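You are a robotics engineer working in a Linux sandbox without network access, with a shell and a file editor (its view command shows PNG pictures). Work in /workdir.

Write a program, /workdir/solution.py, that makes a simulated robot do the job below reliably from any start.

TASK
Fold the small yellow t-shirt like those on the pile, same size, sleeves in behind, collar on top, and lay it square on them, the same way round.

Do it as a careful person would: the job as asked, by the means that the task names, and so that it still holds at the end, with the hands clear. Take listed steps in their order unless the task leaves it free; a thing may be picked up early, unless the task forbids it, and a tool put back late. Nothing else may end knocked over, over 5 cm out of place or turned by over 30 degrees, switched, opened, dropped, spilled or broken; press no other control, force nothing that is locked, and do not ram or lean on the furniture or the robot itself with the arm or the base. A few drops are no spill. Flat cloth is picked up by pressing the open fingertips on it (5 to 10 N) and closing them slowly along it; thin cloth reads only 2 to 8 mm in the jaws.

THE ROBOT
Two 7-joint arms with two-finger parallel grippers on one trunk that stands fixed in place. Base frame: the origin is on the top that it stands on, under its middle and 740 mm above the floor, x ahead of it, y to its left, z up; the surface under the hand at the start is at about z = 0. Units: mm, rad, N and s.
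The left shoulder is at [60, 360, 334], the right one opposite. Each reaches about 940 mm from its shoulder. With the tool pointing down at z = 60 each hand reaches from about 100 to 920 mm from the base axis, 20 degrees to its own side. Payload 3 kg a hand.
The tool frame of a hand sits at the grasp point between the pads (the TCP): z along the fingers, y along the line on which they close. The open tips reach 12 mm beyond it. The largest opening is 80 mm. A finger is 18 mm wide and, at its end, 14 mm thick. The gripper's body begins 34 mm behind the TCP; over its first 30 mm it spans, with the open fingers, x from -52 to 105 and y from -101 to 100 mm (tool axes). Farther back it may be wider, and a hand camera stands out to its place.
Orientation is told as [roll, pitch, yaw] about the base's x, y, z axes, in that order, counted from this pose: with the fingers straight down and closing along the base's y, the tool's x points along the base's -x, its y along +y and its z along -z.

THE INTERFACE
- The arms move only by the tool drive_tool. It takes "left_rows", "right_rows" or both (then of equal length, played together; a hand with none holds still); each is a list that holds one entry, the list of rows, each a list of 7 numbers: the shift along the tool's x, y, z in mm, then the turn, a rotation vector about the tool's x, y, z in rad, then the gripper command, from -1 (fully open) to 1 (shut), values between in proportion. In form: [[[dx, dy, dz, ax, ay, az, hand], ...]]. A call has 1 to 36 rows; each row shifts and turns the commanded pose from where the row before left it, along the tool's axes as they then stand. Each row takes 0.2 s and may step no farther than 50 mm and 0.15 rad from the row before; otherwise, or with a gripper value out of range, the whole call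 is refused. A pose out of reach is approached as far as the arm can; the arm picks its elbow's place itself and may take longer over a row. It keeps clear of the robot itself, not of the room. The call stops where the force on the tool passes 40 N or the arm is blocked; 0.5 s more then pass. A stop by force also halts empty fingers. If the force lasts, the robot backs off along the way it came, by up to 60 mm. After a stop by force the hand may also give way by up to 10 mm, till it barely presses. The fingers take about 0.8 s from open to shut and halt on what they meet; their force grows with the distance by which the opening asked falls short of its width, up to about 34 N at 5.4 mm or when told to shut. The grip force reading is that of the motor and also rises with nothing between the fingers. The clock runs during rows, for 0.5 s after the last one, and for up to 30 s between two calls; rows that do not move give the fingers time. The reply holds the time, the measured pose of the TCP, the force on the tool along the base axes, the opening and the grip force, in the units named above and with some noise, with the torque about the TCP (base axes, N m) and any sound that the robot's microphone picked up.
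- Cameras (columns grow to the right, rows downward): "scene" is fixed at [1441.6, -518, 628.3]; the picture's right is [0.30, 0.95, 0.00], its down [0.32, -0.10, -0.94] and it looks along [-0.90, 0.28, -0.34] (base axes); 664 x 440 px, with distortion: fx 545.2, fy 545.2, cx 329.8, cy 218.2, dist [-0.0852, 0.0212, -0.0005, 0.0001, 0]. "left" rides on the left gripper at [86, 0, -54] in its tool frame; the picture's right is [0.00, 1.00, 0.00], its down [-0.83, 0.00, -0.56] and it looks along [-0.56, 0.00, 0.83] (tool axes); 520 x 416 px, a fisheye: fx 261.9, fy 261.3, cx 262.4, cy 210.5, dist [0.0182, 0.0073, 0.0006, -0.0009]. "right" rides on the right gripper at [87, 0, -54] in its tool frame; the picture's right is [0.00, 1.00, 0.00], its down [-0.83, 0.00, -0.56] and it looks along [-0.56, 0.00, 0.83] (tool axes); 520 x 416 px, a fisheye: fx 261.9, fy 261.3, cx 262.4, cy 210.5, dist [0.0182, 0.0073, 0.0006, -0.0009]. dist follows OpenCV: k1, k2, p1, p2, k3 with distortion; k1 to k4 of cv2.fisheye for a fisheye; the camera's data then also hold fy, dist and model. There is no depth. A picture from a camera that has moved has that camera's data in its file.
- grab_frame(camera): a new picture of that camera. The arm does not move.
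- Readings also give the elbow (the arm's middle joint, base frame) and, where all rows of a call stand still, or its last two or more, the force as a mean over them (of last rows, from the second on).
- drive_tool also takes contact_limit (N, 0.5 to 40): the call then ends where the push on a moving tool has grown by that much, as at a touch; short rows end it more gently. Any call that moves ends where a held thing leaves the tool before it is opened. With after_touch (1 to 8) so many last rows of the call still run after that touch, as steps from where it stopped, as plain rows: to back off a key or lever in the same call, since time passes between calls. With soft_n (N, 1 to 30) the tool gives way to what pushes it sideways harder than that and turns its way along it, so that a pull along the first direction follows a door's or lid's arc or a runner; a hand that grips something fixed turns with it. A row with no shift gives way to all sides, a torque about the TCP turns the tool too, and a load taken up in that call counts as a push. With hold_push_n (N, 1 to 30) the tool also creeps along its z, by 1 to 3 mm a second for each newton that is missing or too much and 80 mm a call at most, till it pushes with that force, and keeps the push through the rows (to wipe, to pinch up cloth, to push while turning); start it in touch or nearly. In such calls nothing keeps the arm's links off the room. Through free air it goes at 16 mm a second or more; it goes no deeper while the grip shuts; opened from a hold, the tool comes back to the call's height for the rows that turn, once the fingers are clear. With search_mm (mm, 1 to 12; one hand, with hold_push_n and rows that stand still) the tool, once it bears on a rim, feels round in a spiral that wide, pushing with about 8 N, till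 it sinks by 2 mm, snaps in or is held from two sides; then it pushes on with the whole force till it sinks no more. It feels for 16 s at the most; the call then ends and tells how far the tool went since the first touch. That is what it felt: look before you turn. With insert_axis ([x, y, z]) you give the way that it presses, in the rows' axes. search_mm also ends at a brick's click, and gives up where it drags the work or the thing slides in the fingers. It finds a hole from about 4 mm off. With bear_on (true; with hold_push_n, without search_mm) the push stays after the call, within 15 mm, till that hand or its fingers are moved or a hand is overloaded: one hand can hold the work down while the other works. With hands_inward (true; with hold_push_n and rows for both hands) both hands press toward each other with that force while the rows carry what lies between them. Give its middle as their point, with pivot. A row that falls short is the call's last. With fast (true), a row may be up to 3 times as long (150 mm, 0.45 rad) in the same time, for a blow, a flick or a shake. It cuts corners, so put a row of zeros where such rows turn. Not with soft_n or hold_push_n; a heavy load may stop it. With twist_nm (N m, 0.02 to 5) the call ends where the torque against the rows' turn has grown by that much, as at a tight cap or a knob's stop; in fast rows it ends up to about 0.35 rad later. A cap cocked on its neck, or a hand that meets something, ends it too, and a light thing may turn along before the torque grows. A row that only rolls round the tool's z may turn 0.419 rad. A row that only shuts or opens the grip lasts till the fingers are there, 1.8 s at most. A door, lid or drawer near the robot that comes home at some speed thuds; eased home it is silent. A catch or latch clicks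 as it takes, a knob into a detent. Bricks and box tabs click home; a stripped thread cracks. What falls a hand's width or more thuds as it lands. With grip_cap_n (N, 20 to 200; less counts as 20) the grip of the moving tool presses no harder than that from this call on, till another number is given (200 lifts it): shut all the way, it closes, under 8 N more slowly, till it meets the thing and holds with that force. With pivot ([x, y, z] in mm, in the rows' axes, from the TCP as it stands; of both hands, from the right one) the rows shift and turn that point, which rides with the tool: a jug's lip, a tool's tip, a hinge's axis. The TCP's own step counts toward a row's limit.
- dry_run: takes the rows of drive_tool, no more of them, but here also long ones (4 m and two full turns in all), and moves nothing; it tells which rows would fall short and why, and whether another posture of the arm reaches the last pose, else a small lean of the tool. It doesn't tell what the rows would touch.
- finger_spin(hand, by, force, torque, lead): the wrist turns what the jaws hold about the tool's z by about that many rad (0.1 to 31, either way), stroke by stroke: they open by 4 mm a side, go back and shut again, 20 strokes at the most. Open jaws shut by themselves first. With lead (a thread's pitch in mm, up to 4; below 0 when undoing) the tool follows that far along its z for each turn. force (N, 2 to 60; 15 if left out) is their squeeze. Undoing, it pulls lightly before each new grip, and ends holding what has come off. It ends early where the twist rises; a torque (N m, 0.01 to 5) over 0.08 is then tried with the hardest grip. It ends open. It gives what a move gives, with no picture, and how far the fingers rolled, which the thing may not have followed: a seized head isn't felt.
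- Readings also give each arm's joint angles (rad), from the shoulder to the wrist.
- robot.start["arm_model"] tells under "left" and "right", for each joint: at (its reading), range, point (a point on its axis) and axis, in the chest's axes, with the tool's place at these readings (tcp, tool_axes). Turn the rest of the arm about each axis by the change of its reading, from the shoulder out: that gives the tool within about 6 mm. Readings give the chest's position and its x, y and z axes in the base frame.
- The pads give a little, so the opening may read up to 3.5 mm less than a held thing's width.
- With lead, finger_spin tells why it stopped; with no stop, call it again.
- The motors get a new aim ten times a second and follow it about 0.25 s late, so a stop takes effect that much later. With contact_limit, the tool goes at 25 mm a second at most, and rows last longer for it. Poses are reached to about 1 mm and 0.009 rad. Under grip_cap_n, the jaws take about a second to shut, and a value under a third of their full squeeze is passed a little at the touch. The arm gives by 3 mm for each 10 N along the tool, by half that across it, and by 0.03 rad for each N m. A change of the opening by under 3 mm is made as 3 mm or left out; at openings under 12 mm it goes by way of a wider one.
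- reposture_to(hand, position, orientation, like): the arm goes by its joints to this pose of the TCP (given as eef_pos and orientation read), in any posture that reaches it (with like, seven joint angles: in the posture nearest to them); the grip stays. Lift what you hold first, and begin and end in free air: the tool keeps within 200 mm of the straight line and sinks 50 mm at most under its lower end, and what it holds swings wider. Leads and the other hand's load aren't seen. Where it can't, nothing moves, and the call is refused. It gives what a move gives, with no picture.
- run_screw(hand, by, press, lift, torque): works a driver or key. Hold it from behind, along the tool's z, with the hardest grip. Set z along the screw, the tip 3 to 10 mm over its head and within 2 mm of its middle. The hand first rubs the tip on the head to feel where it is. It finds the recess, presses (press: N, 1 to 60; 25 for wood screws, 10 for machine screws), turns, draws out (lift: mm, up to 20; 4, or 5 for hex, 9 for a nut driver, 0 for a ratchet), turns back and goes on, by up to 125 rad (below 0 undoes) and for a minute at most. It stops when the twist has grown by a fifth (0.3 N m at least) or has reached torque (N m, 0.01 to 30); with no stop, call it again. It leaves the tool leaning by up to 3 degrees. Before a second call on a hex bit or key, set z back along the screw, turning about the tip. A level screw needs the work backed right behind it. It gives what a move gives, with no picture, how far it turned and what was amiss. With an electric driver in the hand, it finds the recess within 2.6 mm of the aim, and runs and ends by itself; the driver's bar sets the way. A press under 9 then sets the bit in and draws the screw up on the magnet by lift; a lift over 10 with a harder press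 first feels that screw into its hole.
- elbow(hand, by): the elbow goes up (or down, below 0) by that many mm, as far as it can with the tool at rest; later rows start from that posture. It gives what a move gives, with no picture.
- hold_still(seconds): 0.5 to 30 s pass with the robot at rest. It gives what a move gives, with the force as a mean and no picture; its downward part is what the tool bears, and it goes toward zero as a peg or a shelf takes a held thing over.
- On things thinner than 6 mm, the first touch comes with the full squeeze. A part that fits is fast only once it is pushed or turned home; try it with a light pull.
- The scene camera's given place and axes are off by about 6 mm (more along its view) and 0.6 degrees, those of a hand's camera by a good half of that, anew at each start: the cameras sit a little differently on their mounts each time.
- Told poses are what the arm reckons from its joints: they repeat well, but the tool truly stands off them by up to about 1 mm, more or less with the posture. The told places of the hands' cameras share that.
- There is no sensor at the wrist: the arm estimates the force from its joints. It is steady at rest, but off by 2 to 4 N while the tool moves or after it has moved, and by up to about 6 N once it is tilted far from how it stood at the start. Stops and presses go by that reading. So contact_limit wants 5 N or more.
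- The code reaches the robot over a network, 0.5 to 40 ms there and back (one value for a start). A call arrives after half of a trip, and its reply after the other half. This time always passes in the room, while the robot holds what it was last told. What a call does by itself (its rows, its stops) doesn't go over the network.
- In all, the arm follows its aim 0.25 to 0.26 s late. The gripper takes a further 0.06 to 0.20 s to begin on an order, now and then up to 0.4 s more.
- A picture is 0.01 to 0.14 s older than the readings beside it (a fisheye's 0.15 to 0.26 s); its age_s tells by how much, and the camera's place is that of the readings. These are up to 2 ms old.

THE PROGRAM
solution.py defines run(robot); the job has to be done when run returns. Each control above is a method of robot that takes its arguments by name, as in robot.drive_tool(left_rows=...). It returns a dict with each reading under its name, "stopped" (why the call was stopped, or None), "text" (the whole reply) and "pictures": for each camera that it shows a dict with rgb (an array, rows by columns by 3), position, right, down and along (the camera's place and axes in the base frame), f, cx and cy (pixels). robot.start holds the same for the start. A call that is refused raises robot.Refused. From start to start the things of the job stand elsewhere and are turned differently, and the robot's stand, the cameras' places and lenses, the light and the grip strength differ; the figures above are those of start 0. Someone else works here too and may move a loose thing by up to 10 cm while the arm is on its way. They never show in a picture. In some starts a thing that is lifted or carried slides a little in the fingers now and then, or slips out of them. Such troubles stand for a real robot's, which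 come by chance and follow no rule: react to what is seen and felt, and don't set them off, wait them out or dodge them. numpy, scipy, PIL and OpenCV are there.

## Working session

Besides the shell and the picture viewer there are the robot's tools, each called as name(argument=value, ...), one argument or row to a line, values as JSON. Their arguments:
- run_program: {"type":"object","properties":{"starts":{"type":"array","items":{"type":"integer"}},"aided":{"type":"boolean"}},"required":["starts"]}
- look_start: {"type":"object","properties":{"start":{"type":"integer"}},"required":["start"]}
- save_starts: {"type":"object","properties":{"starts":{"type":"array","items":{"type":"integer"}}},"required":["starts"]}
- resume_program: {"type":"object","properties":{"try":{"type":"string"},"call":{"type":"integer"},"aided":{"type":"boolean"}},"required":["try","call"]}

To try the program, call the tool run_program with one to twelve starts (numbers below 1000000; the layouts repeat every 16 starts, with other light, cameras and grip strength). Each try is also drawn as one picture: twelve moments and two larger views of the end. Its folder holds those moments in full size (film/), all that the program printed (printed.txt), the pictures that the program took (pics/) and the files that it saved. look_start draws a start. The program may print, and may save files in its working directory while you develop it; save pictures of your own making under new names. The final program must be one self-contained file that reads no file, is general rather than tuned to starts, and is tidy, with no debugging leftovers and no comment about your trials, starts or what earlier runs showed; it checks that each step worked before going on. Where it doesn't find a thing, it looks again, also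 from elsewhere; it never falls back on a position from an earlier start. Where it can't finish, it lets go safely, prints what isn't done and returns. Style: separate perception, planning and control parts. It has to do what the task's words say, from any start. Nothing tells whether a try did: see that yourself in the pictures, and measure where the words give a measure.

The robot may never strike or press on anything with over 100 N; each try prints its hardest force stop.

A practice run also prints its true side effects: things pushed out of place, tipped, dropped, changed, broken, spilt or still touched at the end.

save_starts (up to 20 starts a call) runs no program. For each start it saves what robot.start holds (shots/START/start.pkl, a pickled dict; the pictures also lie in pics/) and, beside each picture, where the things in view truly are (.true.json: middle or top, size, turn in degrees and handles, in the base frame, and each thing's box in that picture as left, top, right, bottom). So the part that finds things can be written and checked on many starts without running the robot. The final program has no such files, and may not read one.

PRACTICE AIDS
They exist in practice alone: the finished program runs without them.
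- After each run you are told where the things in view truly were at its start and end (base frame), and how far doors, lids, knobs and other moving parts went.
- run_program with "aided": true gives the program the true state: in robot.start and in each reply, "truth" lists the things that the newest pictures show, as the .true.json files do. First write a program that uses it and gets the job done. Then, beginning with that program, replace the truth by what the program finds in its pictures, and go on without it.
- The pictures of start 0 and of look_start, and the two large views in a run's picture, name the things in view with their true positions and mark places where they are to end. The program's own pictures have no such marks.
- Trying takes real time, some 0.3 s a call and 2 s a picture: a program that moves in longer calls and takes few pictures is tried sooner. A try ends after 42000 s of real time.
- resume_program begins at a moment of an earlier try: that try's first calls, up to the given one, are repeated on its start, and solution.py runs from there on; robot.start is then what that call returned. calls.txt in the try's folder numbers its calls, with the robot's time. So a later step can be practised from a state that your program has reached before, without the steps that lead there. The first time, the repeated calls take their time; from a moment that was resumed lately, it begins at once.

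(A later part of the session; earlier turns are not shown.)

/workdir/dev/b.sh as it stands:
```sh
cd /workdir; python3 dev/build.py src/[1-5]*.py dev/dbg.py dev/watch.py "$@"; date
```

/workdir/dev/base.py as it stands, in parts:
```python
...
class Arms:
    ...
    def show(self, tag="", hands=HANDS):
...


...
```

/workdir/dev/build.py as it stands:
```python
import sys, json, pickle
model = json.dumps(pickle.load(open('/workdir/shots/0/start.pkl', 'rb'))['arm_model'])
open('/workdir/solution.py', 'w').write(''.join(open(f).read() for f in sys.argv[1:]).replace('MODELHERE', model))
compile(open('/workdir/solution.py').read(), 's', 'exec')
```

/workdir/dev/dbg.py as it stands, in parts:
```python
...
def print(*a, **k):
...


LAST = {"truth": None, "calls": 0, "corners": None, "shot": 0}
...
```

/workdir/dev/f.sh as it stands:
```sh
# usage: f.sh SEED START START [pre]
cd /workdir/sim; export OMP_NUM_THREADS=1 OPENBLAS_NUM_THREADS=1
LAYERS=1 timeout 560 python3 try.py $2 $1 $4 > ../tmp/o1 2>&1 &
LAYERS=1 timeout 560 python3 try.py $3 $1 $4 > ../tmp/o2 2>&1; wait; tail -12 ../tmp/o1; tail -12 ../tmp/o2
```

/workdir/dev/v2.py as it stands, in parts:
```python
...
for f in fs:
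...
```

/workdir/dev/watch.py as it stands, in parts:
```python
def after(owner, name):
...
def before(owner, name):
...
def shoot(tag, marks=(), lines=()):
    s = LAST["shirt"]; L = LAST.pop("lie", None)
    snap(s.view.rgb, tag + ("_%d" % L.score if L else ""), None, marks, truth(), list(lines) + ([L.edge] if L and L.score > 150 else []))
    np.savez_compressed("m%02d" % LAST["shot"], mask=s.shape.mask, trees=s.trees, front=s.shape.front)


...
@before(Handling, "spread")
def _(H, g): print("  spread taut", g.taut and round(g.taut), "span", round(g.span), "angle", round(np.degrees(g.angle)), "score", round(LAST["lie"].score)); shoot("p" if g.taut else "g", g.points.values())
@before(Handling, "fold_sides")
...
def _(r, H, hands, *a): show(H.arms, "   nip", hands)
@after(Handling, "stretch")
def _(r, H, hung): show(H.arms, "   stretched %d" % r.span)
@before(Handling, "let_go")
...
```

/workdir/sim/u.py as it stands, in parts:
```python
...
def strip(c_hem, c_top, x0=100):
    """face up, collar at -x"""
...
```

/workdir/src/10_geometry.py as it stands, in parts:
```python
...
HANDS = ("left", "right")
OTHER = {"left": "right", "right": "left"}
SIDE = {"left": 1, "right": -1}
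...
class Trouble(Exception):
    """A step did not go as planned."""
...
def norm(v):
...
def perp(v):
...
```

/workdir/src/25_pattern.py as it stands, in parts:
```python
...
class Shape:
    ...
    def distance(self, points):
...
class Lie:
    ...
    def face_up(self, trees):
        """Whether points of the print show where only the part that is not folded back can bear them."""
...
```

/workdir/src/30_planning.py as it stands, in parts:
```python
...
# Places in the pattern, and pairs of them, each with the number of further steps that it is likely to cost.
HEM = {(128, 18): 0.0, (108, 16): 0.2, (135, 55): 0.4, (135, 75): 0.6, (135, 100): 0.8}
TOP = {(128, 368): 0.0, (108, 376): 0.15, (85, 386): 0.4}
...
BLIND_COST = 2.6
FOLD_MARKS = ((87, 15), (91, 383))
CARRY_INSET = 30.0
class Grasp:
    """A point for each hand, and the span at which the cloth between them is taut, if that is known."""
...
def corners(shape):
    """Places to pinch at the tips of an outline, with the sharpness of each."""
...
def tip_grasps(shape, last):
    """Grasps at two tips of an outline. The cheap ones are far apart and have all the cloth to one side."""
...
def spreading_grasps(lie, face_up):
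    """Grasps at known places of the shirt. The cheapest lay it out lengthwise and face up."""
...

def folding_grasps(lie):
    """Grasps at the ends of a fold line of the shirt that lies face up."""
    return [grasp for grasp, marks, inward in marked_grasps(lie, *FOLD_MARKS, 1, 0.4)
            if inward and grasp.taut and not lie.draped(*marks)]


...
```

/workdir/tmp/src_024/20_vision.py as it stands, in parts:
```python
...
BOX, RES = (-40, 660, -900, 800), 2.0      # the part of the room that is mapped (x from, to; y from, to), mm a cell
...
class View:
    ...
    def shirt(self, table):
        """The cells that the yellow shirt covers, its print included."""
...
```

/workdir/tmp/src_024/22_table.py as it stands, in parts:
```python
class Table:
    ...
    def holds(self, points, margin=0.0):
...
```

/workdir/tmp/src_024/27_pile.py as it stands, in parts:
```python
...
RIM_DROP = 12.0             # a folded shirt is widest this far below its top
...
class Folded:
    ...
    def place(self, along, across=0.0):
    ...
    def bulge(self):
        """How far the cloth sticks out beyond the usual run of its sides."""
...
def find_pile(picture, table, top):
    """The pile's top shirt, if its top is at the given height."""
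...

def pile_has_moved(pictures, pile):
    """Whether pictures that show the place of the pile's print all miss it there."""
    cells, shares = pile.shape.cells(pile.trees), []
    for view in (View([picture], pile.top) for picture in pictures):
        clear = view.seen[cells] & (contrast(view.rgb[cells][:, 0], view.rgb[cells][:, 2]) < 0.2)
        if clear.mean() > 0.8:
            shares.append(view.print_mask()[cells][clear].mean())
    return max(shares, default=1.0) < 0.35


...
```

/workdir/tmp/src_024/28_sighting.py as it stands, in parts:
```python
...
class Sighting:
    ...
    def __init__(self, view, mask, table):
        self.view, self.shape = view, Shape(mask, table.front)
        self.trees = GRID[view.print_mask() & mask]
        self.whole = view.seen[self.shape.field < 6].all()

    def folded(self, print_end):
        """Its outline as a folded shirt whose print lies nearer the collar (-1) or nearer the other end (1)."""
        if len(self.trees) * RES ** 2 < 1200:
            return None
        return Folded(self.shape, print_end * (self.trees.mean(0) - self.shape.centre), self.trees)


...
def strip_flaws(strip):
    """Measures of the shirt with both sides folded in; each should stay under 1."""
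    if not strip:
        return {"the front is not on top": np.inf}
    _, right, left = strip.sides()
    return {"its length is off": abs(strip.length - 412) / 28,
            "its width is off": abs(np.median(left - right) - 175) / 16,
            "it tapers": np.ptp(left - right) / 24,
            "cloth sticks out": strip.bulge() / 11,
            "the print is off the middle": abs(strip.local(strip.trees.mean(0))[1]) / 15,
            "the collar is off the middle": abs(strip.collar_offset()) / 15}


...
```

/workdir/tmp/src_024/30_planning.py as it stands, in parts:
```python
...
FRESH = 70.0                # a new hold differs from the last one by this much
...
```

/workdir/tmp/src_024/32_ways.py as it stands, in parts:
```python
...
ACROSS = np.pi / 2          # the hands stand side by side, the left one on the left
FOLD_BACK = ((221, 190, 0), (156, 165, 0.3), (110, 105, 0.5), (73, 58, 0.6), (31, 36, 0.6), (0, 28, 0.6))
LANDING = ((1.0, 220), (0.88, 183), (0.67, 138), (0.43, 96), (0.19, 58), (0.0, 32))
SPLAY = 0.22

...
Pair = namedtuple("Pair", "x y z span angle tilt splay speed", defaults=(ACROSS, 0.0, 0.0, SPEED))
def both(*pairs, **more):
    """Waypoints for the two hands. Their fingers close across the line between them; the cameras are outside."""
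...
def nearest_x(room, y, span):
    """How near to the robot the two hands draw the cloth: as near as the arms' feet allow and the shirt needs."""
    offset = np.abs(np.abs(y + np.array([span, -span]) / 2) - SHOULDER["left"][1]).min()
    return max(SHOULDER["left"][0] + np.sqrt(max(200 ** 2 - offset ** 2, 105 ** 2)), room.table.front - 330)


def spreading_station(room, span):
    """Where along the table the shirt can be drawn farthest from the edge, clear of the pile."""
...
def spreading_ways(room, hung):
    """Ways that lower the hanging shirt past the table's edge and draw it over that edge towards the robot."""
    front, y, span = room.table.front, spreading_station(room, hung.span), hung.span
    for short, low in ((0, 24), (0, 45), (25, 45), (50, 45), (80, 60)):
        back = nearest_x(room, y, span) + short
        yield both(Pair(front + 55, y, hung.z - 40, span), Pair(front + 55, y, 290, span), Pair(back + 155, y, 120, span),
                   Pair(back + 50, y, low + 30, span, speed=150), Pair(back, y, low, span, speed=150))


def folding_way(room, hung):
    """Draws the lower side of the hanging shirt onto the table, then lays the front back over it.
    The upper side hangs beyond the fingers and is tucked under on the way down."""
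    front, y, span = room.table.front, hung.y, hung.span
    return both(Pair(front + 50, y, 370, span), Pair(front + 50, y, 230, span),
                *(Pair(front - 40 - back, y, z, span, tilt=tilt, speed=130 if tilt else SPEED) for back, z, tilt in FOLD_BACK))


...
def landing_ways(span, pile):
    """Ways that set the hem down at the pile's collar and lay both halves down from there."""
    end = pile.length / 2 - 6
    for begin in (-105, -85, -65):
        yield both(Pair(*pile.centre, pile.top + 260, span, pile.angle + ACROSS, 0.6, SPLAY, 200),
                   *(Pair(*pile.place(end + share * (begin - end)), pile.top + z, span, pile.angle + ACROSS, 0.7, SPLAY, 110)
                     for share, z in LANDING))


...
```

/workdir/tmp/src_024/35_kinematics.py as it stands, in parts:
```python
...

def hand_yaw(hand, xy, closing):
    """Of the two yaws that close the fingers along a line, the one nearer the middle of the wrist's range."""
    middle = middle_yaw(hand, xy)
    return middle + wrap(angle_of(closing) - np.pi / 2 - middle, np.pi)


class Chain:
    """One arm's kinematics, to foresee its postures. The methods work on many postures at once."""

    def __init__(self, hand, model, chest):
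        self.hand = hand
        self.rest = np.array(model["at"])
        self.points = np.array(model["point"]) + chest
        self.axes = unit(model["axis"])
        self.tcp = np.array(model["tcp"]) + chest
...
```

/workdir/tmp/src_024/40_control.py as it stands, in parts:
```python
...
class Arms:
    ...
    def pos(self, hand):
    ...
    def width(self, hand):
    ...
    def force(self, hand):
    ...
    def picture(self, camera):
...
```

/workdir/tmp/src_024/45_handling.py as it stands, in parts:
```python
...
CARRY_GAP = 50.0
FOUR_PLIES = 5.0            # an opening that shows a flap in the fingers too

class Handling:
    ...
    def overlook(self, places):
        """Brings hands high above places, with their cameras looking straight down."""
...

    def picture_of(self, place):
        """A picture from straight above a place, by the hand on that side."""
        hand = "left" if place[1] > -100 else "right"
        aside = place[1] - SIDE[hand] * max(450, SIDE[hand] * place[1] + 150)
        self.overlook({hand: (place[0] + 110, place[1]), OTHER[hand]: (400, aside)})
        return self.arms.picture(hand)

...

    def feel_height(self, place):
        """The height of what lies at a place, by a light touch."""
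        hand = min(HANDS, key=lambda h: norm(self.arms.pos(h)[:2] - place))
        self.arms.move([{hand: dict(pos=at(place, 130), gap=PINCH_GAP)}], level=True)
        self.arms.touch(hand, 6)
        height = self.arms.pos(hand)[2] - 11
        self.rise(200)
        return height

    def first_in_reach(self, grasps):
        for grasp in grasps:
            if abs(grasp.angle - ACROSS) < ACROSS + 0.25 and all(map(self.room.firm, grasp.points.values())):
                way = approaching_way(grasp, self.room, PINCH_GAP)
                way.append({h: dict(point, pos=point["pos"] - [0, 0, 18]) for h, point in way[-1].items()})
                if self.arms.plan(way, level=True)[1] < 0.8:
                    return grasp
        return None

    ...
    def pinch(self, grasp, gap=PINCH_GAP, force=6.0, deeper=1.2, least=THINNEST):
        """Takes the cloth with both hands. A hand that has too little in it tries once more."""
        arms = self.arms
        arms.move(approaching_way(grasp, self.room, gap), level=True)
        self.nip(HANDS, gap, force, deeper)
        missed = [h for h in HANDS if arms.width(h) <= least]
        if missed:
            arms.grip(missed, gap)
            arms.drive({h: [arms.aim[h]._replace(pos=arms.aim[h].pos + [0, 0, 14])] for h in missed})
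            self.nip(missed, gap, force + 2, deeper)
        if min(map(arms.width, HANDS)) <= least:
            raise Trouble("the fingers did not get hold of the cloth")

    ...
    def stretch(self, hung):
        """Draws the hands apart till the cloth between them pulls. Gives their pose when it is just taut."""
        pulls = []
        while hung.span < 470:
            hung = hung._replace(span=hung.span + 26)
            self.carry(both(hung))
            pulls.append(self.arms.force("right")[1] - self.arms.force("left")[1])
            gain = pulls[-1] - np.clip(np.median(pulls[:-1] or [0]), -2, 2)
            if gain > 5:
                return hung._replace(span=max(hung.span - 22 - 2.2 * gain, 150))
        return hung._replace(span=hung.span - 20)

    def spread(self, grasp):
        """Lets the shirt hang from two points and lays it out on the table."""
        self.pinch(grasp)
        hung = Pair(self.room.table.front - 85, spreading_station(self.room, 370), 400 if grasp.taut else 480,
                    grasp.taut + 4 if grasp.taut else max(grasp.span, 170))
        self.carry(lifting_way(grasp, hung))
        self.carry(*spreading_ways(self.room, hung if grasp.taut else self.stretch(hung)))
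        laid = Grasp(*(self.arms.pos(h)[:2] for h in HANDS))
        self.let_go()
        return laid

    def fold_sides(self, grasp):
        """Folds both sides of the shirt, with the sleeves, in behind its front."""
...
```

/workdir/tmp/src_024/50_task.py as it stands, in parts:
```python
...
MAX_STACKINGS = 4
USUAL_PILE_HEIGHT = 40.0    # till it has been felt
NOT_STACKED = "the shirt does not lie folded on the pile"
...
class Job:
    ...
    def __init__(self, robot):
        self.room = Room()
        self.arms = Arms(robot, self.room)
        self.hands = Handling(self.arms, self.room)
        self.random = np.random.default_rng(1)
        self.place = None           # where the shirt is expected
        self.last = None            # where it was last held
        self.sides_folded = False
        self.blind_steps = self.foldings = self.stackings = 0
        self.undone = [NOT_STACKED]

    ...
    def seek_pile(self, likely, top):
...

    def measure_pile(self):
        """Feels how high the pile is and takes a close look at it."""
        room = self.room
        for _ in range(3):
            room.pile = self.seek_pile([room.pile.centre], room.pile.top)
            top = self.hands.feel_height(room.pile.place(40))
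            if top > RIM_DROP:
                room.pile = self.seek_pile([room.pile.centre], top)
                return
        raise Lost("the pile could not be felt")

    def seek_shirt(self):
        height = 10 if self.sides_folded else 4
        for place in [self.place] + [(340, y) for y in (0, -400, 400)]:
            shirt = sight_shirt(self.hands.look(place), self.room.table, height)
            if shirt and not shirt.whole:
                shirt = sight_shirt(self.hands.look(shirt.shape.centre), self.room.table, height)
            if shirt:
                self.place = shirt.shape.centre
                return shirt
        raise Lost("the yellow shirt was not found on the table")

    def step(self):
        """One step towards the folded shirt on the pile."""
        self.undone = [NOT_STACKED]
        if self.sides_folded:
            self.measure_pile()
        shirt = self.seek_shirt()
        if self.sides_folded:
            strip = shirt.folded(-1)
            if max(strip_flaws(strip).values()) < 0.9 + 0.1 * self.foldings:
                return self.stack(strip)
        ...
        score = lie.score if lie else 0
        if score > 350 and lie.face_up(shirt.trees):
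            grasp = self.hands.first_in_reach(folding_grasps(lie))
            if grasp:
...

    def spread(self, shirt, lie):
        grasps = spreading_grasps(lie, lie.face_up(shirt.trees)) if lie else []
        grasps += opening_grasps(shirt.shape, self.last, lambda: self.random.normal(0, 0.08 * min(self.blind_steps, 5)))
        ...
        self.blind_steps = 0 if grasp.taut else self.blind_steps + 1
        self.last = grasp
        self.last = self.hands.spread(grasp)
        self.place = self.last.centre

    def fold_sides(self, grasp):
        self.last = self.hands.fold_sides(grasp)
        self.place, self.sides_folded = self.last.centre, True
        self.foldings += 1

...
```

```bash
cd /workdir && python3 - <<'E'
def sub(p,*pairs):
    s=open(p).read()
    for a,b in pairs:
        assert s.count(a)==1,(p,a,s.count(a)); s=s.replace(a,b)
    open(p,'w').write(s)
open('dev/sub.py','w').write('''def sub(p,*pairs):
    p=__import__('glob').glob('/workdir/src/'+p+'*')[0] if p[0].isdigit() else '/workdir/'+p
    s=open(p).read()
    for a,b in pairs:
        if isinstance(a,tuple):
            i=s.index(a[0]); j=s.index(a[1],i+1) if a[1] else len(s); s=s[:i]+b+s[j:]
        else:
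            assert s.count(a)==1,(p,a,s.count(a)); s=s.replace(a,b)
    open(p,'w').write(s)
''')
exec(open('dev/sub.py').read())
sub('30',('(135, 75): 0.6, (135, 100): 0.8}','(135, 75): 0.5, (135, 95): 0.6, (135, 115): 0.8, (135, 140): 1.0}'),
 ('((87, 15), (91, 383))','((84, 15), (86, 385))'))
sub('32',('((221, 190, 0), (156, 165, 0.3), (110, 105, 0.5), (73, 58, 0.6), (31, 36, 0.6), (0, 28, 0.6))','((211, 182, 0), (149, 158, 0.3), (105, 100, 0.5), (70, 56, 0.6), (30, 36, 0.6), (0, 28, 0.6))'),
 ('SPLAY = 0.22','SPLAY = 0.4'),
 ('105 ** 2)), room.table.front - 330)','80 ** 2)),\n               room.table.front - (330 if span > 300 else 420))'),
 (('    for short, low in','\n\n\ndef folding_way'),'''    for short, low, tilt in ((0, 24, 0), (0, 30, 0.3), (25, 30, 0.3), (25, 50, 0.5), (80, 60, 0.6)):
        back = nearest_x(room, y, span) + short
        yield both(Pair(front + 55, y, hung.z - 40, span), Pair(front + 55, y, 290, span), Pair(back + 155, y, 120, span),
                   *(Pair(back + x, y, low + z, span, tilt=tilt, speed=150) for x, z in ((50, 30), (0, 0))))'''),
 ('pile.length / 2 - 6','pile.length / 2 - 10'))
sub('35',(('def hand_yaw','class Chain'),''))
sub('27',('def pile_has_moved','''def print_height(pictures, piles):
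    """The height of the pile's print, by how it shifts between two pictures from the same height."""
    base = pictures[0]["position"][:2] - pictures[1]["position"][:2]
    shift, eye = piles[0].trees.mean(0) - piles[1].trees.mean(0), pictures[0]["position"][2]
    return eye - (eye - piles[0].top + RIM_DROP) * (base @ base) / max(base @ (base - shift), 1e-9)


def pile_has_moved'''))
sub('45',(('    def feel_height','    def first_in_reach'),''),
 ('FOUR_PLIES = 5.0 ','TWO_PLIES = 2.7             # an opening that shows both the front and the back in the fingers\nFOUR_PLIES = 5.0 '),
 ('''    def first_in_reach(self, grasps):
        for grasp in grasps:''','''    def cheapest_in_reach(self, grasps):
        for grasp in sorted(grasps, key=lambda grasp: grasp.cost):'''),
 ('arms.width(h) <= least]','arms.width(h) <= max(least, TWO_PLIES)]'),
 ('hung.span + 26','hung.span + 19'),
 ('''            if gain > 5:
                return hung._replace(span=max(hung.span - 22 - 2.2 * gain, 150))''','''            if gain > 4.2:
                return hung._replace(span=max(hung.span - 20 - 2.2 * gain, 150))'''),
 ('''spreading_station(self.room, 370), 400 if grasp.taut else 480,
''','''spreading_station(self.room, 370), 400 if grasp.kind == "side" else 480,
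'''),
 ('''        self.pinch(grasp)
        hung = Pair(self.room.table.front - 85, folding''','''        self.pinch(grasp, least=TWO_PLIES)
        hung = Pair(self.room.table.front - 85, folding'''))
sub('50',('# till it has been felt','# till it has been measured'),
 ('        self.blind_steps = self.foldings','        self.holds = []             # the kinds of hold since the sides were last folded\n        self.foldings'),
 (('    def measure_pile','    def seek_shirt'),'''    def measure_pile(self):
        """Takes a close look at the pile, and one from beside it for its height."""
        room = self.room
        for side in (-1, 1, -1):
            first = room.pile = self.seek_pile([room.pile.centre], room.pile.top)
            pictures = [self.hands.picture_of(first.centre, aside) for aside in (150 * side, 0)]
            piles = [find_pile(picture, room.table, first.top) for picture in pictures]
            if all(piles) and norm(piles[1].centre - first.centre) < 4:
                room.pile = find_pile(pictures[1], room.table, np.clip(print_height(pictures, piles), 15, 150)) or first
                return

'''),
 ('score > 350 and','score > max(560 - 15 * len(self.holds), 400) and'),
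 ('first_in_reach(folding','cheapest_in_reach(folding'),
 ('score > 150 else','score > 120 else'),
 (('        grasps = spreading_grasps','        self.last = grasp\n'),'''        """Takes the most promising hold. Holds that have not helped lately give way to others."""
        grasps = [*tip_grasps(shirt.shape, self.last), *(spreading_grasps(lie, lie.face_up(shirt.trees)) if lie else ())]
        for grasp in grasps:
            grasp.cost += (2 * (grasp.distance(self.last) < FRESH) + 0.4 * self.holds[-4:].count(grasp.kind)
                           + self.random.uniform(0, 0.08 * min(len(self.holds), 10)))
        grasp = self.hands.cheapest_in_reach(grasps)
        if not grasp:
            raise Trouble("no two corners of the shirt are within reach")
        self.holds.append(grasp.kind)
'''),
 ('self.place, self.sides_folded = self.last.centre, True','self.place, self.sides_folded, self.holds = self.last.centre, True, []'))
sub('28',('abs(strip.length - 412) / 28','abs(strip.length - 425) / 30'),('- 175) / 16','- 168) / 16'),('strip.bulge() / 11','strip.bulge() / 15'))
sub('dev/watch.py',('print("  spread taut", g.taut','print("  spread", g.kind, "%.1f" % g.cost, "taut", g.taut'),('shoot("p" if g.taut else "g",','shoot(g.kind,'),
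 ('''@after(Handling, "stretch")
def _(r, H, hung): show(H.arms, "   stretched %d" % r.span)''','''@before(Handling, "stretch")
def _(H, hung): LAST["pulls"] = []
@after(Arms, "move")
def _(r, A, *a, **k):
    if "pulls" in LAST: LAST["pulls"].append("%.1f" % (A.force("right")[1] - A.force("left")[1]))
@after(Handling, "stretch")
def _(r, H, hung): show(H.arms, "   stretched %d pulls %s" % (r.span, ",".join(LAST.pop("pulls"))))
@before(Handling, "put_down")
def _(H): show(H.arms, "   putdown pulls %s" % ",".join(LAST.pop("pulls", [])))'''))
E
cat > dev/x1.py <<'E'

MAX_STACKINGS, MAX_STEPS = 1, 14


def setup():
    global SPLAY
    SPLAY = .4 if START % 2 else .55
E
cat > dev/lg.py <<'E'
import sys,glob,re
for d in sum([sorted(glob.glob(('/workdir/tmp/fake/' if g[0]=='f' else '/workdir/runs/')+g+('' if 'start' in g else '*')),key=lambda d:int(d.split('start')[1])) for g in sys.argv[1].split(',')],[]):
    o=[]; brief=len(sys.argv)>2
    for l in open(d+'/log.txt'):
        w='/'.join(re.findall(r' w([\d.]+)',l)); t=l.split()
        if not t: continue
        if t[0]=='LOOK': n=t[1]; T=t[3]
        elif t[0]=='spread': o.append(' %s:%s'%(n,t[1])+('' if brief else '(%s)'%t[2]))
        elif t[0] in 'ZU': o.append(' %s:%s'%(n,t[0]))
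        elif t[0]=='nip' and not brief: o.append(' '+w)
        elif t[0]=='putdown' and not brief: o.append(' '+w+' '+(t[2] if t[2][0]!='#' else ''))
        elif t[0]=='Starting': o.append(' <SLIP>' if 'slipped' in l or 'left the' in l else ' <%s>'%l[25:60].strip())
        elif t[0] in('STRIP','FINAL'):
            v=eval(l[l.index('{'):l.index('}')+1],{'inf':9}); k=max(v,key=v.get); o.append(' %s %s %.2f'%(t[0],k,v[k])+('' if brief or t[0]=='FINAL' else re.sub(r"np.float\d+|array|[()',]|\.0?\b|\.(?=\W)",'',l[l.index('}')+1:]).rstrip().replace('  ',' ')))
        elif t[0] in('size','!!','While') or t[0]=='pile' and not brief: o.append(' {'+' '.join(t)[:125].replace('. ',' ')+'}')
        elif t[0] in('Not','The'): o.append(' => '+l.strip()[:9]+' '+T)
    print(d.split('/')[-1].replace('_start',':'),''.join(o))
E
bash dev/b.sh dev/x1.py; bash dev/f.sh 1 8 6 | cut -c1-200; python3 dev/lg.py f1_start8,f1_start6
```

```text
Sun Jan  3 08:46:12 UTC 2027
Not done: the shirt does not lie folded on the pile real 30
calls 180 time 310 real 30
Not done: the shirt does not lie folded on the pile real 26
calls 166 time 312 real 26
f1:8  1:tips(3.0) 8.0/8.0 2:tips(3.0) 8.0/8.0 3:tips(3.7) 8.0/8.0 4:tips(4.0) 4.0/4.0 5:top(1.5) 4.0/4.0 6:tips(4.1) 4.0/4.0 7:top(2.3) 4.0/4.0 8:tips(3.6) 4.0/4.0 9:top(2.1) 4.0/4.0 10:tips(3.5) 8.0/4.0 11:tips(3.5) 8.0/4.0 12:tips(4.3) 4.0/8.0 13:top(2.5) 4.0/8.0 14:side(3.4) 8.0/4.0 => Not done: t=291.9
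f1:6  1:tips(2.6) 8.0/8.0 2:tips(3.1) 8.0/4.0 3:tips(3.5) 8.0/4.0 4:side(2.0) 8.0/4.0 5:top(2.1) 4.0/4.0 6:tips(3.5) 4.0/4.0 7:tips(3.5) 8.0/4.0 8:hem(2.1) 4.0/4.0 9:tips(3.6) 8.0/8.0 10:hem(2.5) 4.0/4.0 11:side(2.3) 4.0/8.0 12:side(1.6) 4.0/4.0 13:side(1.1) 4.0/4.0 14:top(1.7) 8.0/4.0 => Not done: t=290.2
```

```bash
cd /workdir && python3 - <<'E'
exec(open('dev/sub.py').read())
sub('45',(('    def picture_of','        return self.arms.picture(hand)'),'''    def picture_of(self, place, shift=0.0):
        """A picture from straight above a place, or that far to the left of it, by the hand on that side."""
        hand, y = "left" if place[1] > -100 else "right", place[1] + shift
        self.overlook({hand: (place[0] + 110, y), OTHER[hand]: (400, y - SIDE[hand] * max(400, SIDE[hand] * y + 150))})
'''))
E
python3 dev/v2.py f1_start8,f1_start6 0.65 8 3 14
```

```text
(no output)
```

View /workdir/tmp/a.png

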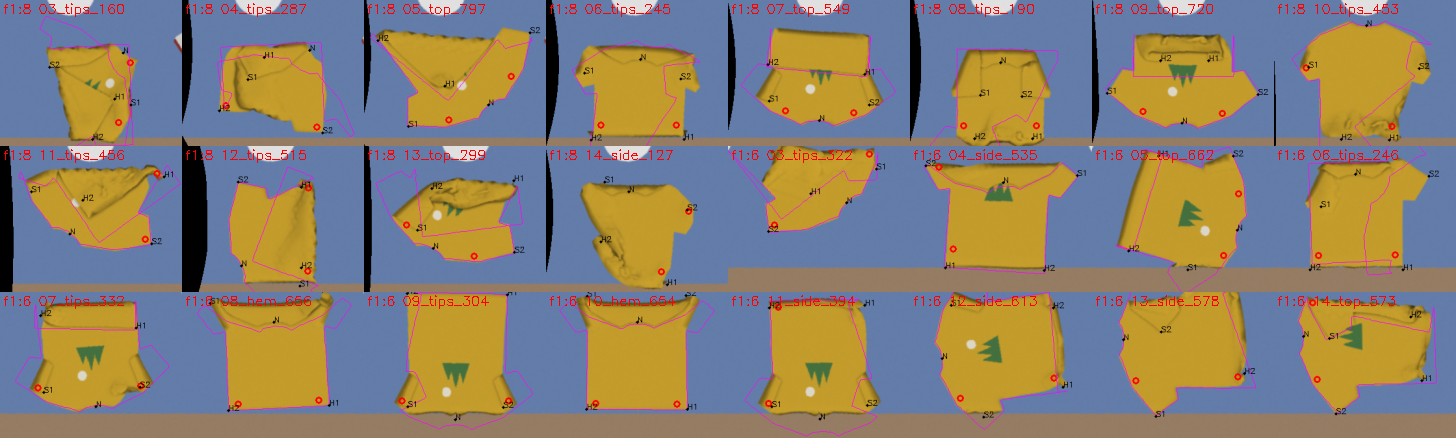

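```bash
cd /workdir && python3 - <<'E'
exec(open('dev/sub.py').read())
sub('30',('def folding_grasps','''def turning_grasps(shape, laid, face_up):
    """For the shirt that was laid down by one end: grasps at a corner of that end and the far end of the same side."""
    inner = np.argwhere(shape.field < -14) * RES + shape.origin
    tips = [point for point, _ in corners(shape)]
    for hand, point in laid.points.items() if tips and len(inner) else ():
        near, far = inner[np.argmin(norm(inner - point))], max(tips, key=lambda tip: tip @ [2.5, SIDE[hand]])
        if norm(near - point) < 45 and norm(far - near) > 180:
            for left, right in permutations((near, far)):
                inward = (shape.centre - near) @ perp(left - right) > 0
                yield Grasp(left, right, None, "side", 0.6 + 0.4 * (inward == face_up))


def folding_grasps'''))
sub('28',('''        self.whole = ''','''        self.shows_print = len(self.trees) * RES ** 2 >= 1200
        self.whole = '''),('if len(self.trees) * RES ** 2 < 1200:','if not self.shows_print:'))
sub('50',('''        grasps = [*tip_grasps(shirt.shape, self.last), *(spreading_grasps(lie, lie.face_up(shirt.trees)) if lie else ())]
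''','''        grasps = tip_grasps(shirt.shape, self.last)
        if lie:
            grasps += spreading_grasps(lie, lie.face_up(shirt.trees))
        if self.last and self.last.kind in ("top", "hem"):
            grasps += turning_grasps(shirt.shape, self.last, shirt.shows_print)
'''),('''        self.last = grasp
''','''        self.last = Grasp(*grasp.points.values())
'''))
sub('45',('''self.stretch(hung)))
        laid = Grasp(*(self.arms.pos(h)[:2] for h in HANDS))''','''self.stretch(hung)))
        laid = Grasp(*(self.arms.pos(h)[:2] for h in HANDS), kind=grasp.kind)'''))
E
bash dev/b.sh dev/x1.py; for p in "1 8 6" "2 4 15" "3 0 11"; do bash dev/f.sh $p | cut -c1-200; done; python3 dev/lg.py f1_start8,f1_start6,f2_start4,f2_start15,f3_start0,f3_start11 b; grep -h pile tmp/fake/f[123]_start{8,6,4,15,0,11}/log.txt 2>/dev/null| grep true | head
```

```text
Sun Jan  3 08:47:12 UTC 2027
Not done: the shirt is on the pile, but its edges are off; the shirt is on the pile, but it is not square; the shirt is on the pile, but the collar is off the middle real 26
calls 170 time 300 real 26
Not done: the shirt does not lie folded on the pile real 26
calls 160 time 310 real 25
call 86 drive [415. 146.  14.] [172. 176.  18.] ['clear 11 Lelbow-Rfore']
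Not done: the shirt does not lie folded on the pile real 26
calls 172 time 307 real 26
Not done: the shirt does not lie folded on the pile real 26
calls 189 time 347 real 26
Not done: the shirt does not lie folded on the pile real 35
calls 179 time 309 real 35
Not done: the shirt is on the pile, but its edges are off; the shirt is on the pile, but it is not square real 11
calls 86 time 145 real 11
f1:8  1:tips 2:tips 3:tips 4:tips 5:top 6:side 7:top 8:side 9:tips 10:side 11:Z STRIP print 0.90 12:U FINAL edges are 1.85 {size 227 x 209 widths [166 196 205 209 209 194.] fill 0.792 bulge 3 collar 31 turn 2.9 from [ -77 -120.] to [145 90.]} => Not done: t=266.3
f1:6  1:tips 2:tips 3:tips 4:side 5:top 6:side 7:side 8:tips 9:side 10:top 11:side 12:side 13:side 14:Z => Not done: t=292.3
f2:4  1:tips 2:side 3:side 4:side 5:top 6:side 7:top 8:side 9:side 10:tips 11:top 12:side 13:side 14:side => Not done: t=289.9
f2:15  1:tips 2:tips 3:side 4:Z STRIP sticks 0.74 5:U <the fingers did not get hold of the> STRIP length 1.47 6:tips 7:side 8:top 9:side 10:top 11:side 12:tips 13:side 14:tips => Not done: t=328.7
f3:0  1:tips 2:hem 3:side 4:hem 5:side 6:tips 7:side 8:side 9:tips 10:side 11:tips 12:side 13:tips 14:tips => Not done: t=290.0
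f3:11  1:tips 2:top 3:side 4:Z STRIP width 0.68 5:U FINAL edges are 1.03 {size 228 x 201 widths [198 196 197 193 176 163.] fill 0.836 bulge 6 collar -8 turn -1.8 from [-95 -94.] to [132 105.]} => Not done: t=114.3
   pile [257.  98.] 33.0 232.0 192.0 42 true (258, 98, 123)
   pile [257.  98.] 33.1 232.0 192.0 43 true (258, 98, 123)
   pile [298. 481.] -5.1 234.0 193.0 43 true (299, 481, 85)
   pile [237. 542.] 7.9 233.0 192.0 43 true (238, 542, 98)
   pile [237. 542.] 7.9 234.0 193.0 42 true (238, 542, 98)
   pile [283. 188.] -30.0 232.0 192.0 43 true (284, 188, 60)
   pile [283. 188.] -30.0 232.0 192.0 43 true (284, 188, 60)
   pile [348. 407.] -4.0 234.0 193.0 42 true (349, 407, 86)
```

```bash
cd /workdir && python3 - <<'E'
exec(open('dev/sub.py').read())
sub('50',('''and lie.face_up(shirt.trees):''','''and lie.face_up(shirt.trees) and self.holds[-2:] != ["fold", "fold"]:'''),
('''        self.last = self.hands.fold_sides(grasp)''','''        self.holds.append("fold")
        self.last = self.hands.fold_sides(grasp)'''))
E
bash dev/b.sh dev/x1.py
```

```text
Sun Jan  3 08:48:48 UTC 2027
```

run_program(
  starts=[1,2,3,5,6,7,8,9,10,11,13,15],
  aided=true,
)

```text
start 1: the program ran to its end; ended at 292 s after 129 calls; force stops 0; side effects: none; picture: runs/025_start1/film.png
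truly, at the start (base frame, mm): small yellow t-shirt middle [283.0, 193.0, 22.0], its own corners (two of the hem, then the upper outer ends) [[338.0, 201.0, 3.0], [278.0, 189.0, 2.0], [269.0, 262.0, 1.0], [293.0, 70.0, 2.0]], the middle of its top edge [229.0, 173.0, 2.0], 22% lying open; folded white t-shirt middle [324.0, 456.0, 31.0], turned 86.0 degrees; folded red t-shirt middle [314.0, 468.0, 10.0], turned 83.0 degrees
truly, at the end (base frame, mm): small yellow t-shirt middle [340.0, 460.0, 58.0], its own corners (two of the hem, then the upper outer ends) [[251.0, 389.0, 43.0], [295.0, 535.0, 46.0], [279.0, 468.0, 46.0], [292.0, 492.0, 56.0]], the middle of its top edge [249.0, 476.0, 45.0], 26% lying open; folded white t-shirt middle [324.0, 456.0, 31.0], turned 86.0 degrees; folded red t-shirt middle [314.0, 468.0, 10.0], turned 83.0 degrees
Not done: the shirt is on the pile, but its size is off; the shirt is on the pile, but it is not square real 2210

start 2: the program ran to its end; ended at 457 s after 207 calls; force stops 1, the hardest at 43 N; side effects: none; picture: runs/025_start2/film.png
truly, at the start (base frame, mm): small yellow t-shirt middle [268.0, 20.0, 22.0], its own corners (two of the hem, then the upper outer ends) [[315.0, 50.0, 3.0], [265.0, 14.0, 2.0], [227.0, 77.0, 1.0], [327.0, -88.0, 2.0]], the middle of its top edge [227.0, -21.0, 2.0], 22% lying open; folded white t-shirt middle [343.0, 318.0, 31.0], turned 113.0 degrees; folded red t-shirt middle [331.0, 321.0, 10.0], turned 111.0 degrees
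truly, at the end (base frame, mm): small yellow t-shirt middle [319.0, -3.0, 4.0], its own corners (two of the hem, then the upper outer ends) [[159.0, -208.0, 2.0], [435.0, -223.0, 7.0], [542.0, 54.0, -23.0], [184.0, 160.0, 9.0]], the middle of its top edge [345.0, 154.0, 5.0], 85% lying open; folded white t-shirt middle [343.0, 318.0, 31.0], turned 113.0 degrees; folded red t-shirt middle [331.0, 321.0, 10.0], turned 111.0 degrees
Not done: the shirt does not lie folded on the pile real 3086

start 3: the program ran to its end; ended at 404 s after 180 calls; force stops 0; side effects: none; picture: runs/025_start3/film.png
truly, at the start (base frame, mm): small yellow t-shirt middle [318.0, -200.0, 22.0], its own corners (two of the hem, then the upper outer ends) [[361.0, -164.0, 3.0], [315.0, -206.0, 2.0], [271.0, -148.0, 1.0], [389.0, -300.0, 2.0]], the middle of its top edge [282.0, -245.0, 2.0], 22% lying open; folded white t-shirt middle [261.0, 118.0, 31.0], turned 115.0 degrees
truly, at the end (base frame, mm): small yellow t-shirt middle [287.0, -333.0, 7.0], its own corners (two of the hem, then the upper outer ends) [[390.0, -114.0, 2.0], [199.0, -123.0, 2.0], [344.0, -418.0, 1.0], [475.0, -452.0, 6.0]], the middle of its top edge [221.0, -525.0, 7.0], 66% lying open; folded white t-shirt middle [261.0, 118.0, 31.0], turned 115.0 degrees; folded red t-shirt middle [249.0, 122.0, 10.0], turned 113.0 degrees
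Not done: the shirt does not lie folded on the pile real 2671

start 5: the program ran to its end; ended at 251 s after 110 calls; force stops 0; side effects: none; picture: runs/025_start5/film.png
truly, at the start (base frame, mm): small yellow t-shirt middle [286.0, -69.0, 22.0], its own corners (two of the hem, then the upper outer ends) [[341.0, -64.0, 3.0], [280.0, -73.0, 2.0], [276.0, 0.0, 1.0], [288.0, -192.0, 2.0]], the middle of its top edge [231.0, -86.0, 2.0], 22% lying open; folded white t-shirt middle [259.0, 178.0, 31.0], turned 71.0 degrees; folded red t-shirt middle [253.0, 187.0, 10.0], turned 69.0 degrees
truly, at the end (base frame, mm): small yellow t-shirt middle [274.0, 185.0, 56.0], its own corners (two of the hem, then the upper outer ends) [[168.0, 177.0, 48.0], [234.0, 263.0, 55.0], [196.0, 198.0, 50.0], [229.0, 224.0, 50.0]], the middle of its top edge [175.0, 215.0, 44.0], 28% lying open; folded white t-shirt middle [259.0, 178.0, 31.0], turned 71.0 degrees; folded red t-shirt middle [253.0, 187.0, 10.0], turned 69.0 degrees
Not done: the shirt is on the pile, but its size is off; the shirt is on the pile, but its edges are off real 2031

start 6: the program ran to its end; ended at 198 s after 94 calls; force stops 0; side effects: none; picture: runs/025_start6/film.png
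truly, at the start (base frame, mm): small yellow t-shirt middle [280.0, 208.0, 22.0], its own corners (two of the hem, then the upper outer ends) [[330.0, 232.0, 3.0], [276.0, 202.0, 2.0], [247.0, 270.0, 1.0], [326.0, 94.0, 2.0]], the middle of its top edge [235.0, 172.0, 2.0], 22% lying open; folded white t-shirt middle [299.0, 481.0, 31.0], turned 85.0 degrees; folded red t-shirt middle [289.0, 494.0, 10.0], turned 82.0 degrees
truly, at the end (base frame, mm): small yellow t-shirt middle [319.0, 467.0, 56.0], its own corners (two of the hem, then the upper outer ends) [[213.0, 428.0, 48.0], [211.0, 516.0, 49.0], [272.0, 475.0, 53.0], [257.0, 492.0, 58.0]], the middle of its top edge [216.0, 469.0, 49.0], 27% lying open; folded white t-shirt middle [299.0, 481.0, 31.0], turned 85.0 degrees; folded red t-shirt middle [290.0, 494.0, 10.0], turned 82.0 degrees
Not done: the shirt is on the pile, but it is turned against the pile; the shirt is on the pile, but its edges are off real 1798

start 7: the program ran to its end; ended at 185 s after 88 calls; force stops 0; side effects: none; picture: runs/025_start7/film.png
truly, at the start (base frame, mm): small yellow t-shirt middle [229.0, -4.0, 22.0], its own corners (two of the hem, then the upper outer ends) [[275.0, 27.0, 3.0], [226.0, -11.0, 2.0], [186.0, 52.0, 1.0], [291.0, -110.0, 2.0]], the middle of its top edge [189.0, -46.0, 2.0], 22% lying open; folded white t-shirt middle [342.0, 236.0, 31.0], turned 83.0 degrees; folded red t-shirt middle [333.0, 251.0, 10.0], turned 80.0 degrees
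truly, at the end (base frame, mm): small yellow t-shirt middle [375.0, 223.0, 58.0], its own corners (two of the hem, then the upper outer ends) [[309.0, 150.0, 53.0], [344.0, 288.0, 50.0], [326.0, 247.0, 43.0], [290.0, 228.0, 52.0]], the middle of its top edge [266.0, 254.0, 45.0], 28% lying open; folded white t-shirt middle [342.0, 236.0, 31.0], turned 83.0 degrees; folded red t-shirt middle [333.0, 251.0, 10.0], turned 80.0 degrees
Not done: the shirt is on the pile, but its size is off; the shirt is on the pile, but its edges are off; the shirt is on the pile, but it is not square; the shirt is on the pile, but the collar is off the middle real 1594

start 8: the program ran to its end; ended at 272 s after 127 calls; force stops 0; side effects: none; picture: runs/025_start8/film.png
truly, at the start (base frame, mm): small yellow t-shirt middle [351.0, -195.0, 22.0], its own corners (two of the hem, then the upper outer ends) [[405.0, -182.0, 3.0], [346.0, -200.0, 2.0], [331.0, -128.0, 1.0], [372.0, -316.0, 2.0]], the middle of its top edge [300.0, -220.0, 2.0], 22% lying open; folded white t-shirt middle [258.0, 98.0, 31.0], turned 123.0 degrees; folded red t-shirt middle [246.0, 103.0, 10.0], turned 121.0 degrees
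truly, at the end (base frame, mm): small yellow t-shirt middle [265.0, 118.0, 55.0], its own corners (two of the hem, then the upper outer ends) [[218.0, 6.0, 50.0], [148.0, 143.0, 55.0], [195.0, 96.0, 52.0], [206.0, 129.0, 68.0]], the middle of its top edge [184.0, 43.0, 46.0], 27% lying open; folded white t-shirt middle [258.0, 98.0, 31.0], turned 123.0 degrees; folded red t-shirt middle [246.0, 103.0, 10.0], turned 121.0 degrees
Not done: the shirt is on the pile, but its size is off; the shirt is on the pile, but it is not square real 2206

start 9: the program ran to its end; ended at 22 s after 19 calls; force stops 0; side effects: none; picture: runs/025_start9/film.png
truly, at the start (base frame, mm): small yellow t-shirt middle [344.0, 44.0, 22.0], its own corners (two of the hem, then the upper outer ends) [[397.0, 63.0, 3.0], [340.0, 39.0, 2.0], [318.0, 109.0, 1.0], [377.0, -74.0, 2.0]], the middle of its top edge [295.0, 14.0, 2.0], 22% lying open; folded white t-shirt middle [316.0, 295.0, 31.0], turned 64.0 degrees; folded red t-shirt middle [311.0, 302.0, 10.0], turned 62.0 degrees
truly, at the end (base frame, mm): small yellow t-shirt middle [344.0, 44.0, 22.0], its own corners (two of the hem, then the upper outer ends) [[397.0, 63.0, 3.0], [340.0, 39.0, 2.0], [318.0, 109.0, 1.0], [377.0, -74.0, 2.0]], the middle of its top edge [295.0, 14.0, 2.0], 22% lying open
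Not done: the shirt does not lie folded on the pile; the pile was not found real 21

start 10: the program ran to its end; ended at 167 s after 77 calls; force stops 0; side effects: none; picture: runs/025_start10/film.png
truly, at the start (base frame, mm): small yellow t-shirt middle [269.0, 10.0, 22.0], its own corners (two of the hem, then the upper outer ends) [[318.0, 36.0, 3.0], [265.0, 4.0, 2.0], [233.0, 71.0, 1.0], [318.0, -103.0, 2.0]], the middle of its top edge [225.0, -27.0, 2.0], 22% lying open; folded white t-shirt middle [310.0, 245.0, 31.0], turned 77.0 degrees; folded red t-shirt middle [302.0, 257.0, 10.0], turned 75.0 degrees
truly, at the end (base frame, mm): small yellow t-shirt middle [324.0, 242.0, 58.0], its own corners (two of the hem, then the upper outer ends) [[232.0, 223.0, 48.0], [238.0, 290.0, 44.0], [255.0, 205.0, 72.0], [292.0, 271.0, 51.0]], the middle of its top edge [220.0, 264.0, 43.0], 25% lying open; folded white t-shirt middle [310.0, 245.0, 31.0], turned 77.0 degrees; folded red t-shirt middle [302.0, 257.0, 10.0], turned 75.0 degrees
The shirt lies folded on the pile. real 1449

start 11: the program ran to its end; ended at 203 s after 97 calls; force stops 0; side effects: none; picture: runs/025_start11/film.png
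truly, at the start (base frame, mm): small yellow t-shirt middle [302.0, 200.0, 22.0], its own corners (two of the hem, then the upper outer ends) [[342.0, 238.0, 3.0], [300.0, 193.0, 2.0], [251.0, 248.0, 1.0], [381.0, 105.0, 2.0]], the middle of its top edge [270.0, 152.0, 2.0], 22% lying open; folded white t-shirt middle [349.0, 407.0, 31.0], turned 86.0 degrees; folded red t-shirt middle [339.0, 420.0, 10.0], turned 83.0 degrees
truly, at the end (base frame, mm): small yellow t-shirt middle [375.0, 408.0, 57.0], its own corners (two of the hem, then the upper outer ends) [[285.0, 326.0, 43.0], [312.0, 488.0, 45.0], [316.0, 419.0, 43.0], [305.0, 425.0, 53.0]], the middle of its top edge [268.0, 429.0, 43.0], 28% lying open; folded white t-shirt middle [349.0, 407.0, 31.0], turned 86.0 degrees; folded red t-shirt middle [339.0, 420.0, 10.0], turned 83.0 degrees
Not done: the shirt is on the pile, but its size is off; the shirt is on the pile, but its edges are off; the shirt is on the pile, but it is not square real 1780

start 13: the program ran to its end; ended at 247 s after 113 calls; force stops 0; side effects: none; picture: runs/025_start13/film.png
truly, at the start (base frame, mm): small yellow t-shirt middle [274.0, 73.0, 22.0], its own corners (two of the hem, then the upper outer ends) [[327.0, 89.0, 3.0], [269.0, 68.0, 2.0], [250.0, 139.0, 1.0], [301.0, -47.0, 2.0]], the middle of its top edge [223.0, 45.0, 2.0], 22% lying open; folded white t-shirt middle [333.0, 419.0, 31.0], turned 66.0 degrees; folded red t-shirt middle [328.0, 425.0, 10.0], turned 64.0 degrees
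truly, at the end (base frame, mm): small yellow t-shirt middle [343.0, 416.0, 57.0], its own corners (two of the hem, then the upper outer ends) [[262.0, 412.0, 65.0], [297.0, 533.0, 43.0], [277.0, 398.0, 71.0], [280.0, 449.0, 52.0]], the middle of its top edge [243.0, 455.0, 44.0], 27% lying open; folded white t-shirt middle [333.0, 419.0, 31.0], turned 66.0 degrees; folded red t-shirt middle [328.0, 425.0, 10.0], turned 64.0 degrees
Not done: the shirt is on the pile, but its size is off real 2110

start 15: the program ran to its end; ended at 413 s after 181 calls; force stops 0; side effects: none; picture: runs/025_start15/film.png
truly, at the start (base frame, mm): small yellow t-shirt middle [297.0, 238.0, 22.0], its own corners (two of the hem, then the upper outer ends) [[352.0, 239.0, 3.0], [291.0, 234.0, 2.0], [291.0, 308.0, 1.0], [291.0, 115.0, 2.0]], the middle of its top edge [241.0, 224.0, 2.0], 22% lying open; folded white t-shirt middle [238.0, 542.0, 31.0], turned 98.0 degrees; folded red t-shirt middle [224.0, 543.0, 10.0], turned 95.0 degrees
truly, at the end (base frame, mm): small yellow t-shirt middle [348.0, -37.0, 7.0], its own corners (two of the hem, then the upper outer ends) [[362.0, 191.0, 2.0], [331.0, 185.0, 2.0], [417.0, -132.0, 1.0], [288.0, -157.0, 5.0]], the middle of its top edge [350.0, -233.0, 2.0], 48% lying open; folded white t-shirt middle [238.0, 542.0, 31.0], turned 98.0 degrees
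Not done: the shirt does not lie folded on the pile real 2814
```

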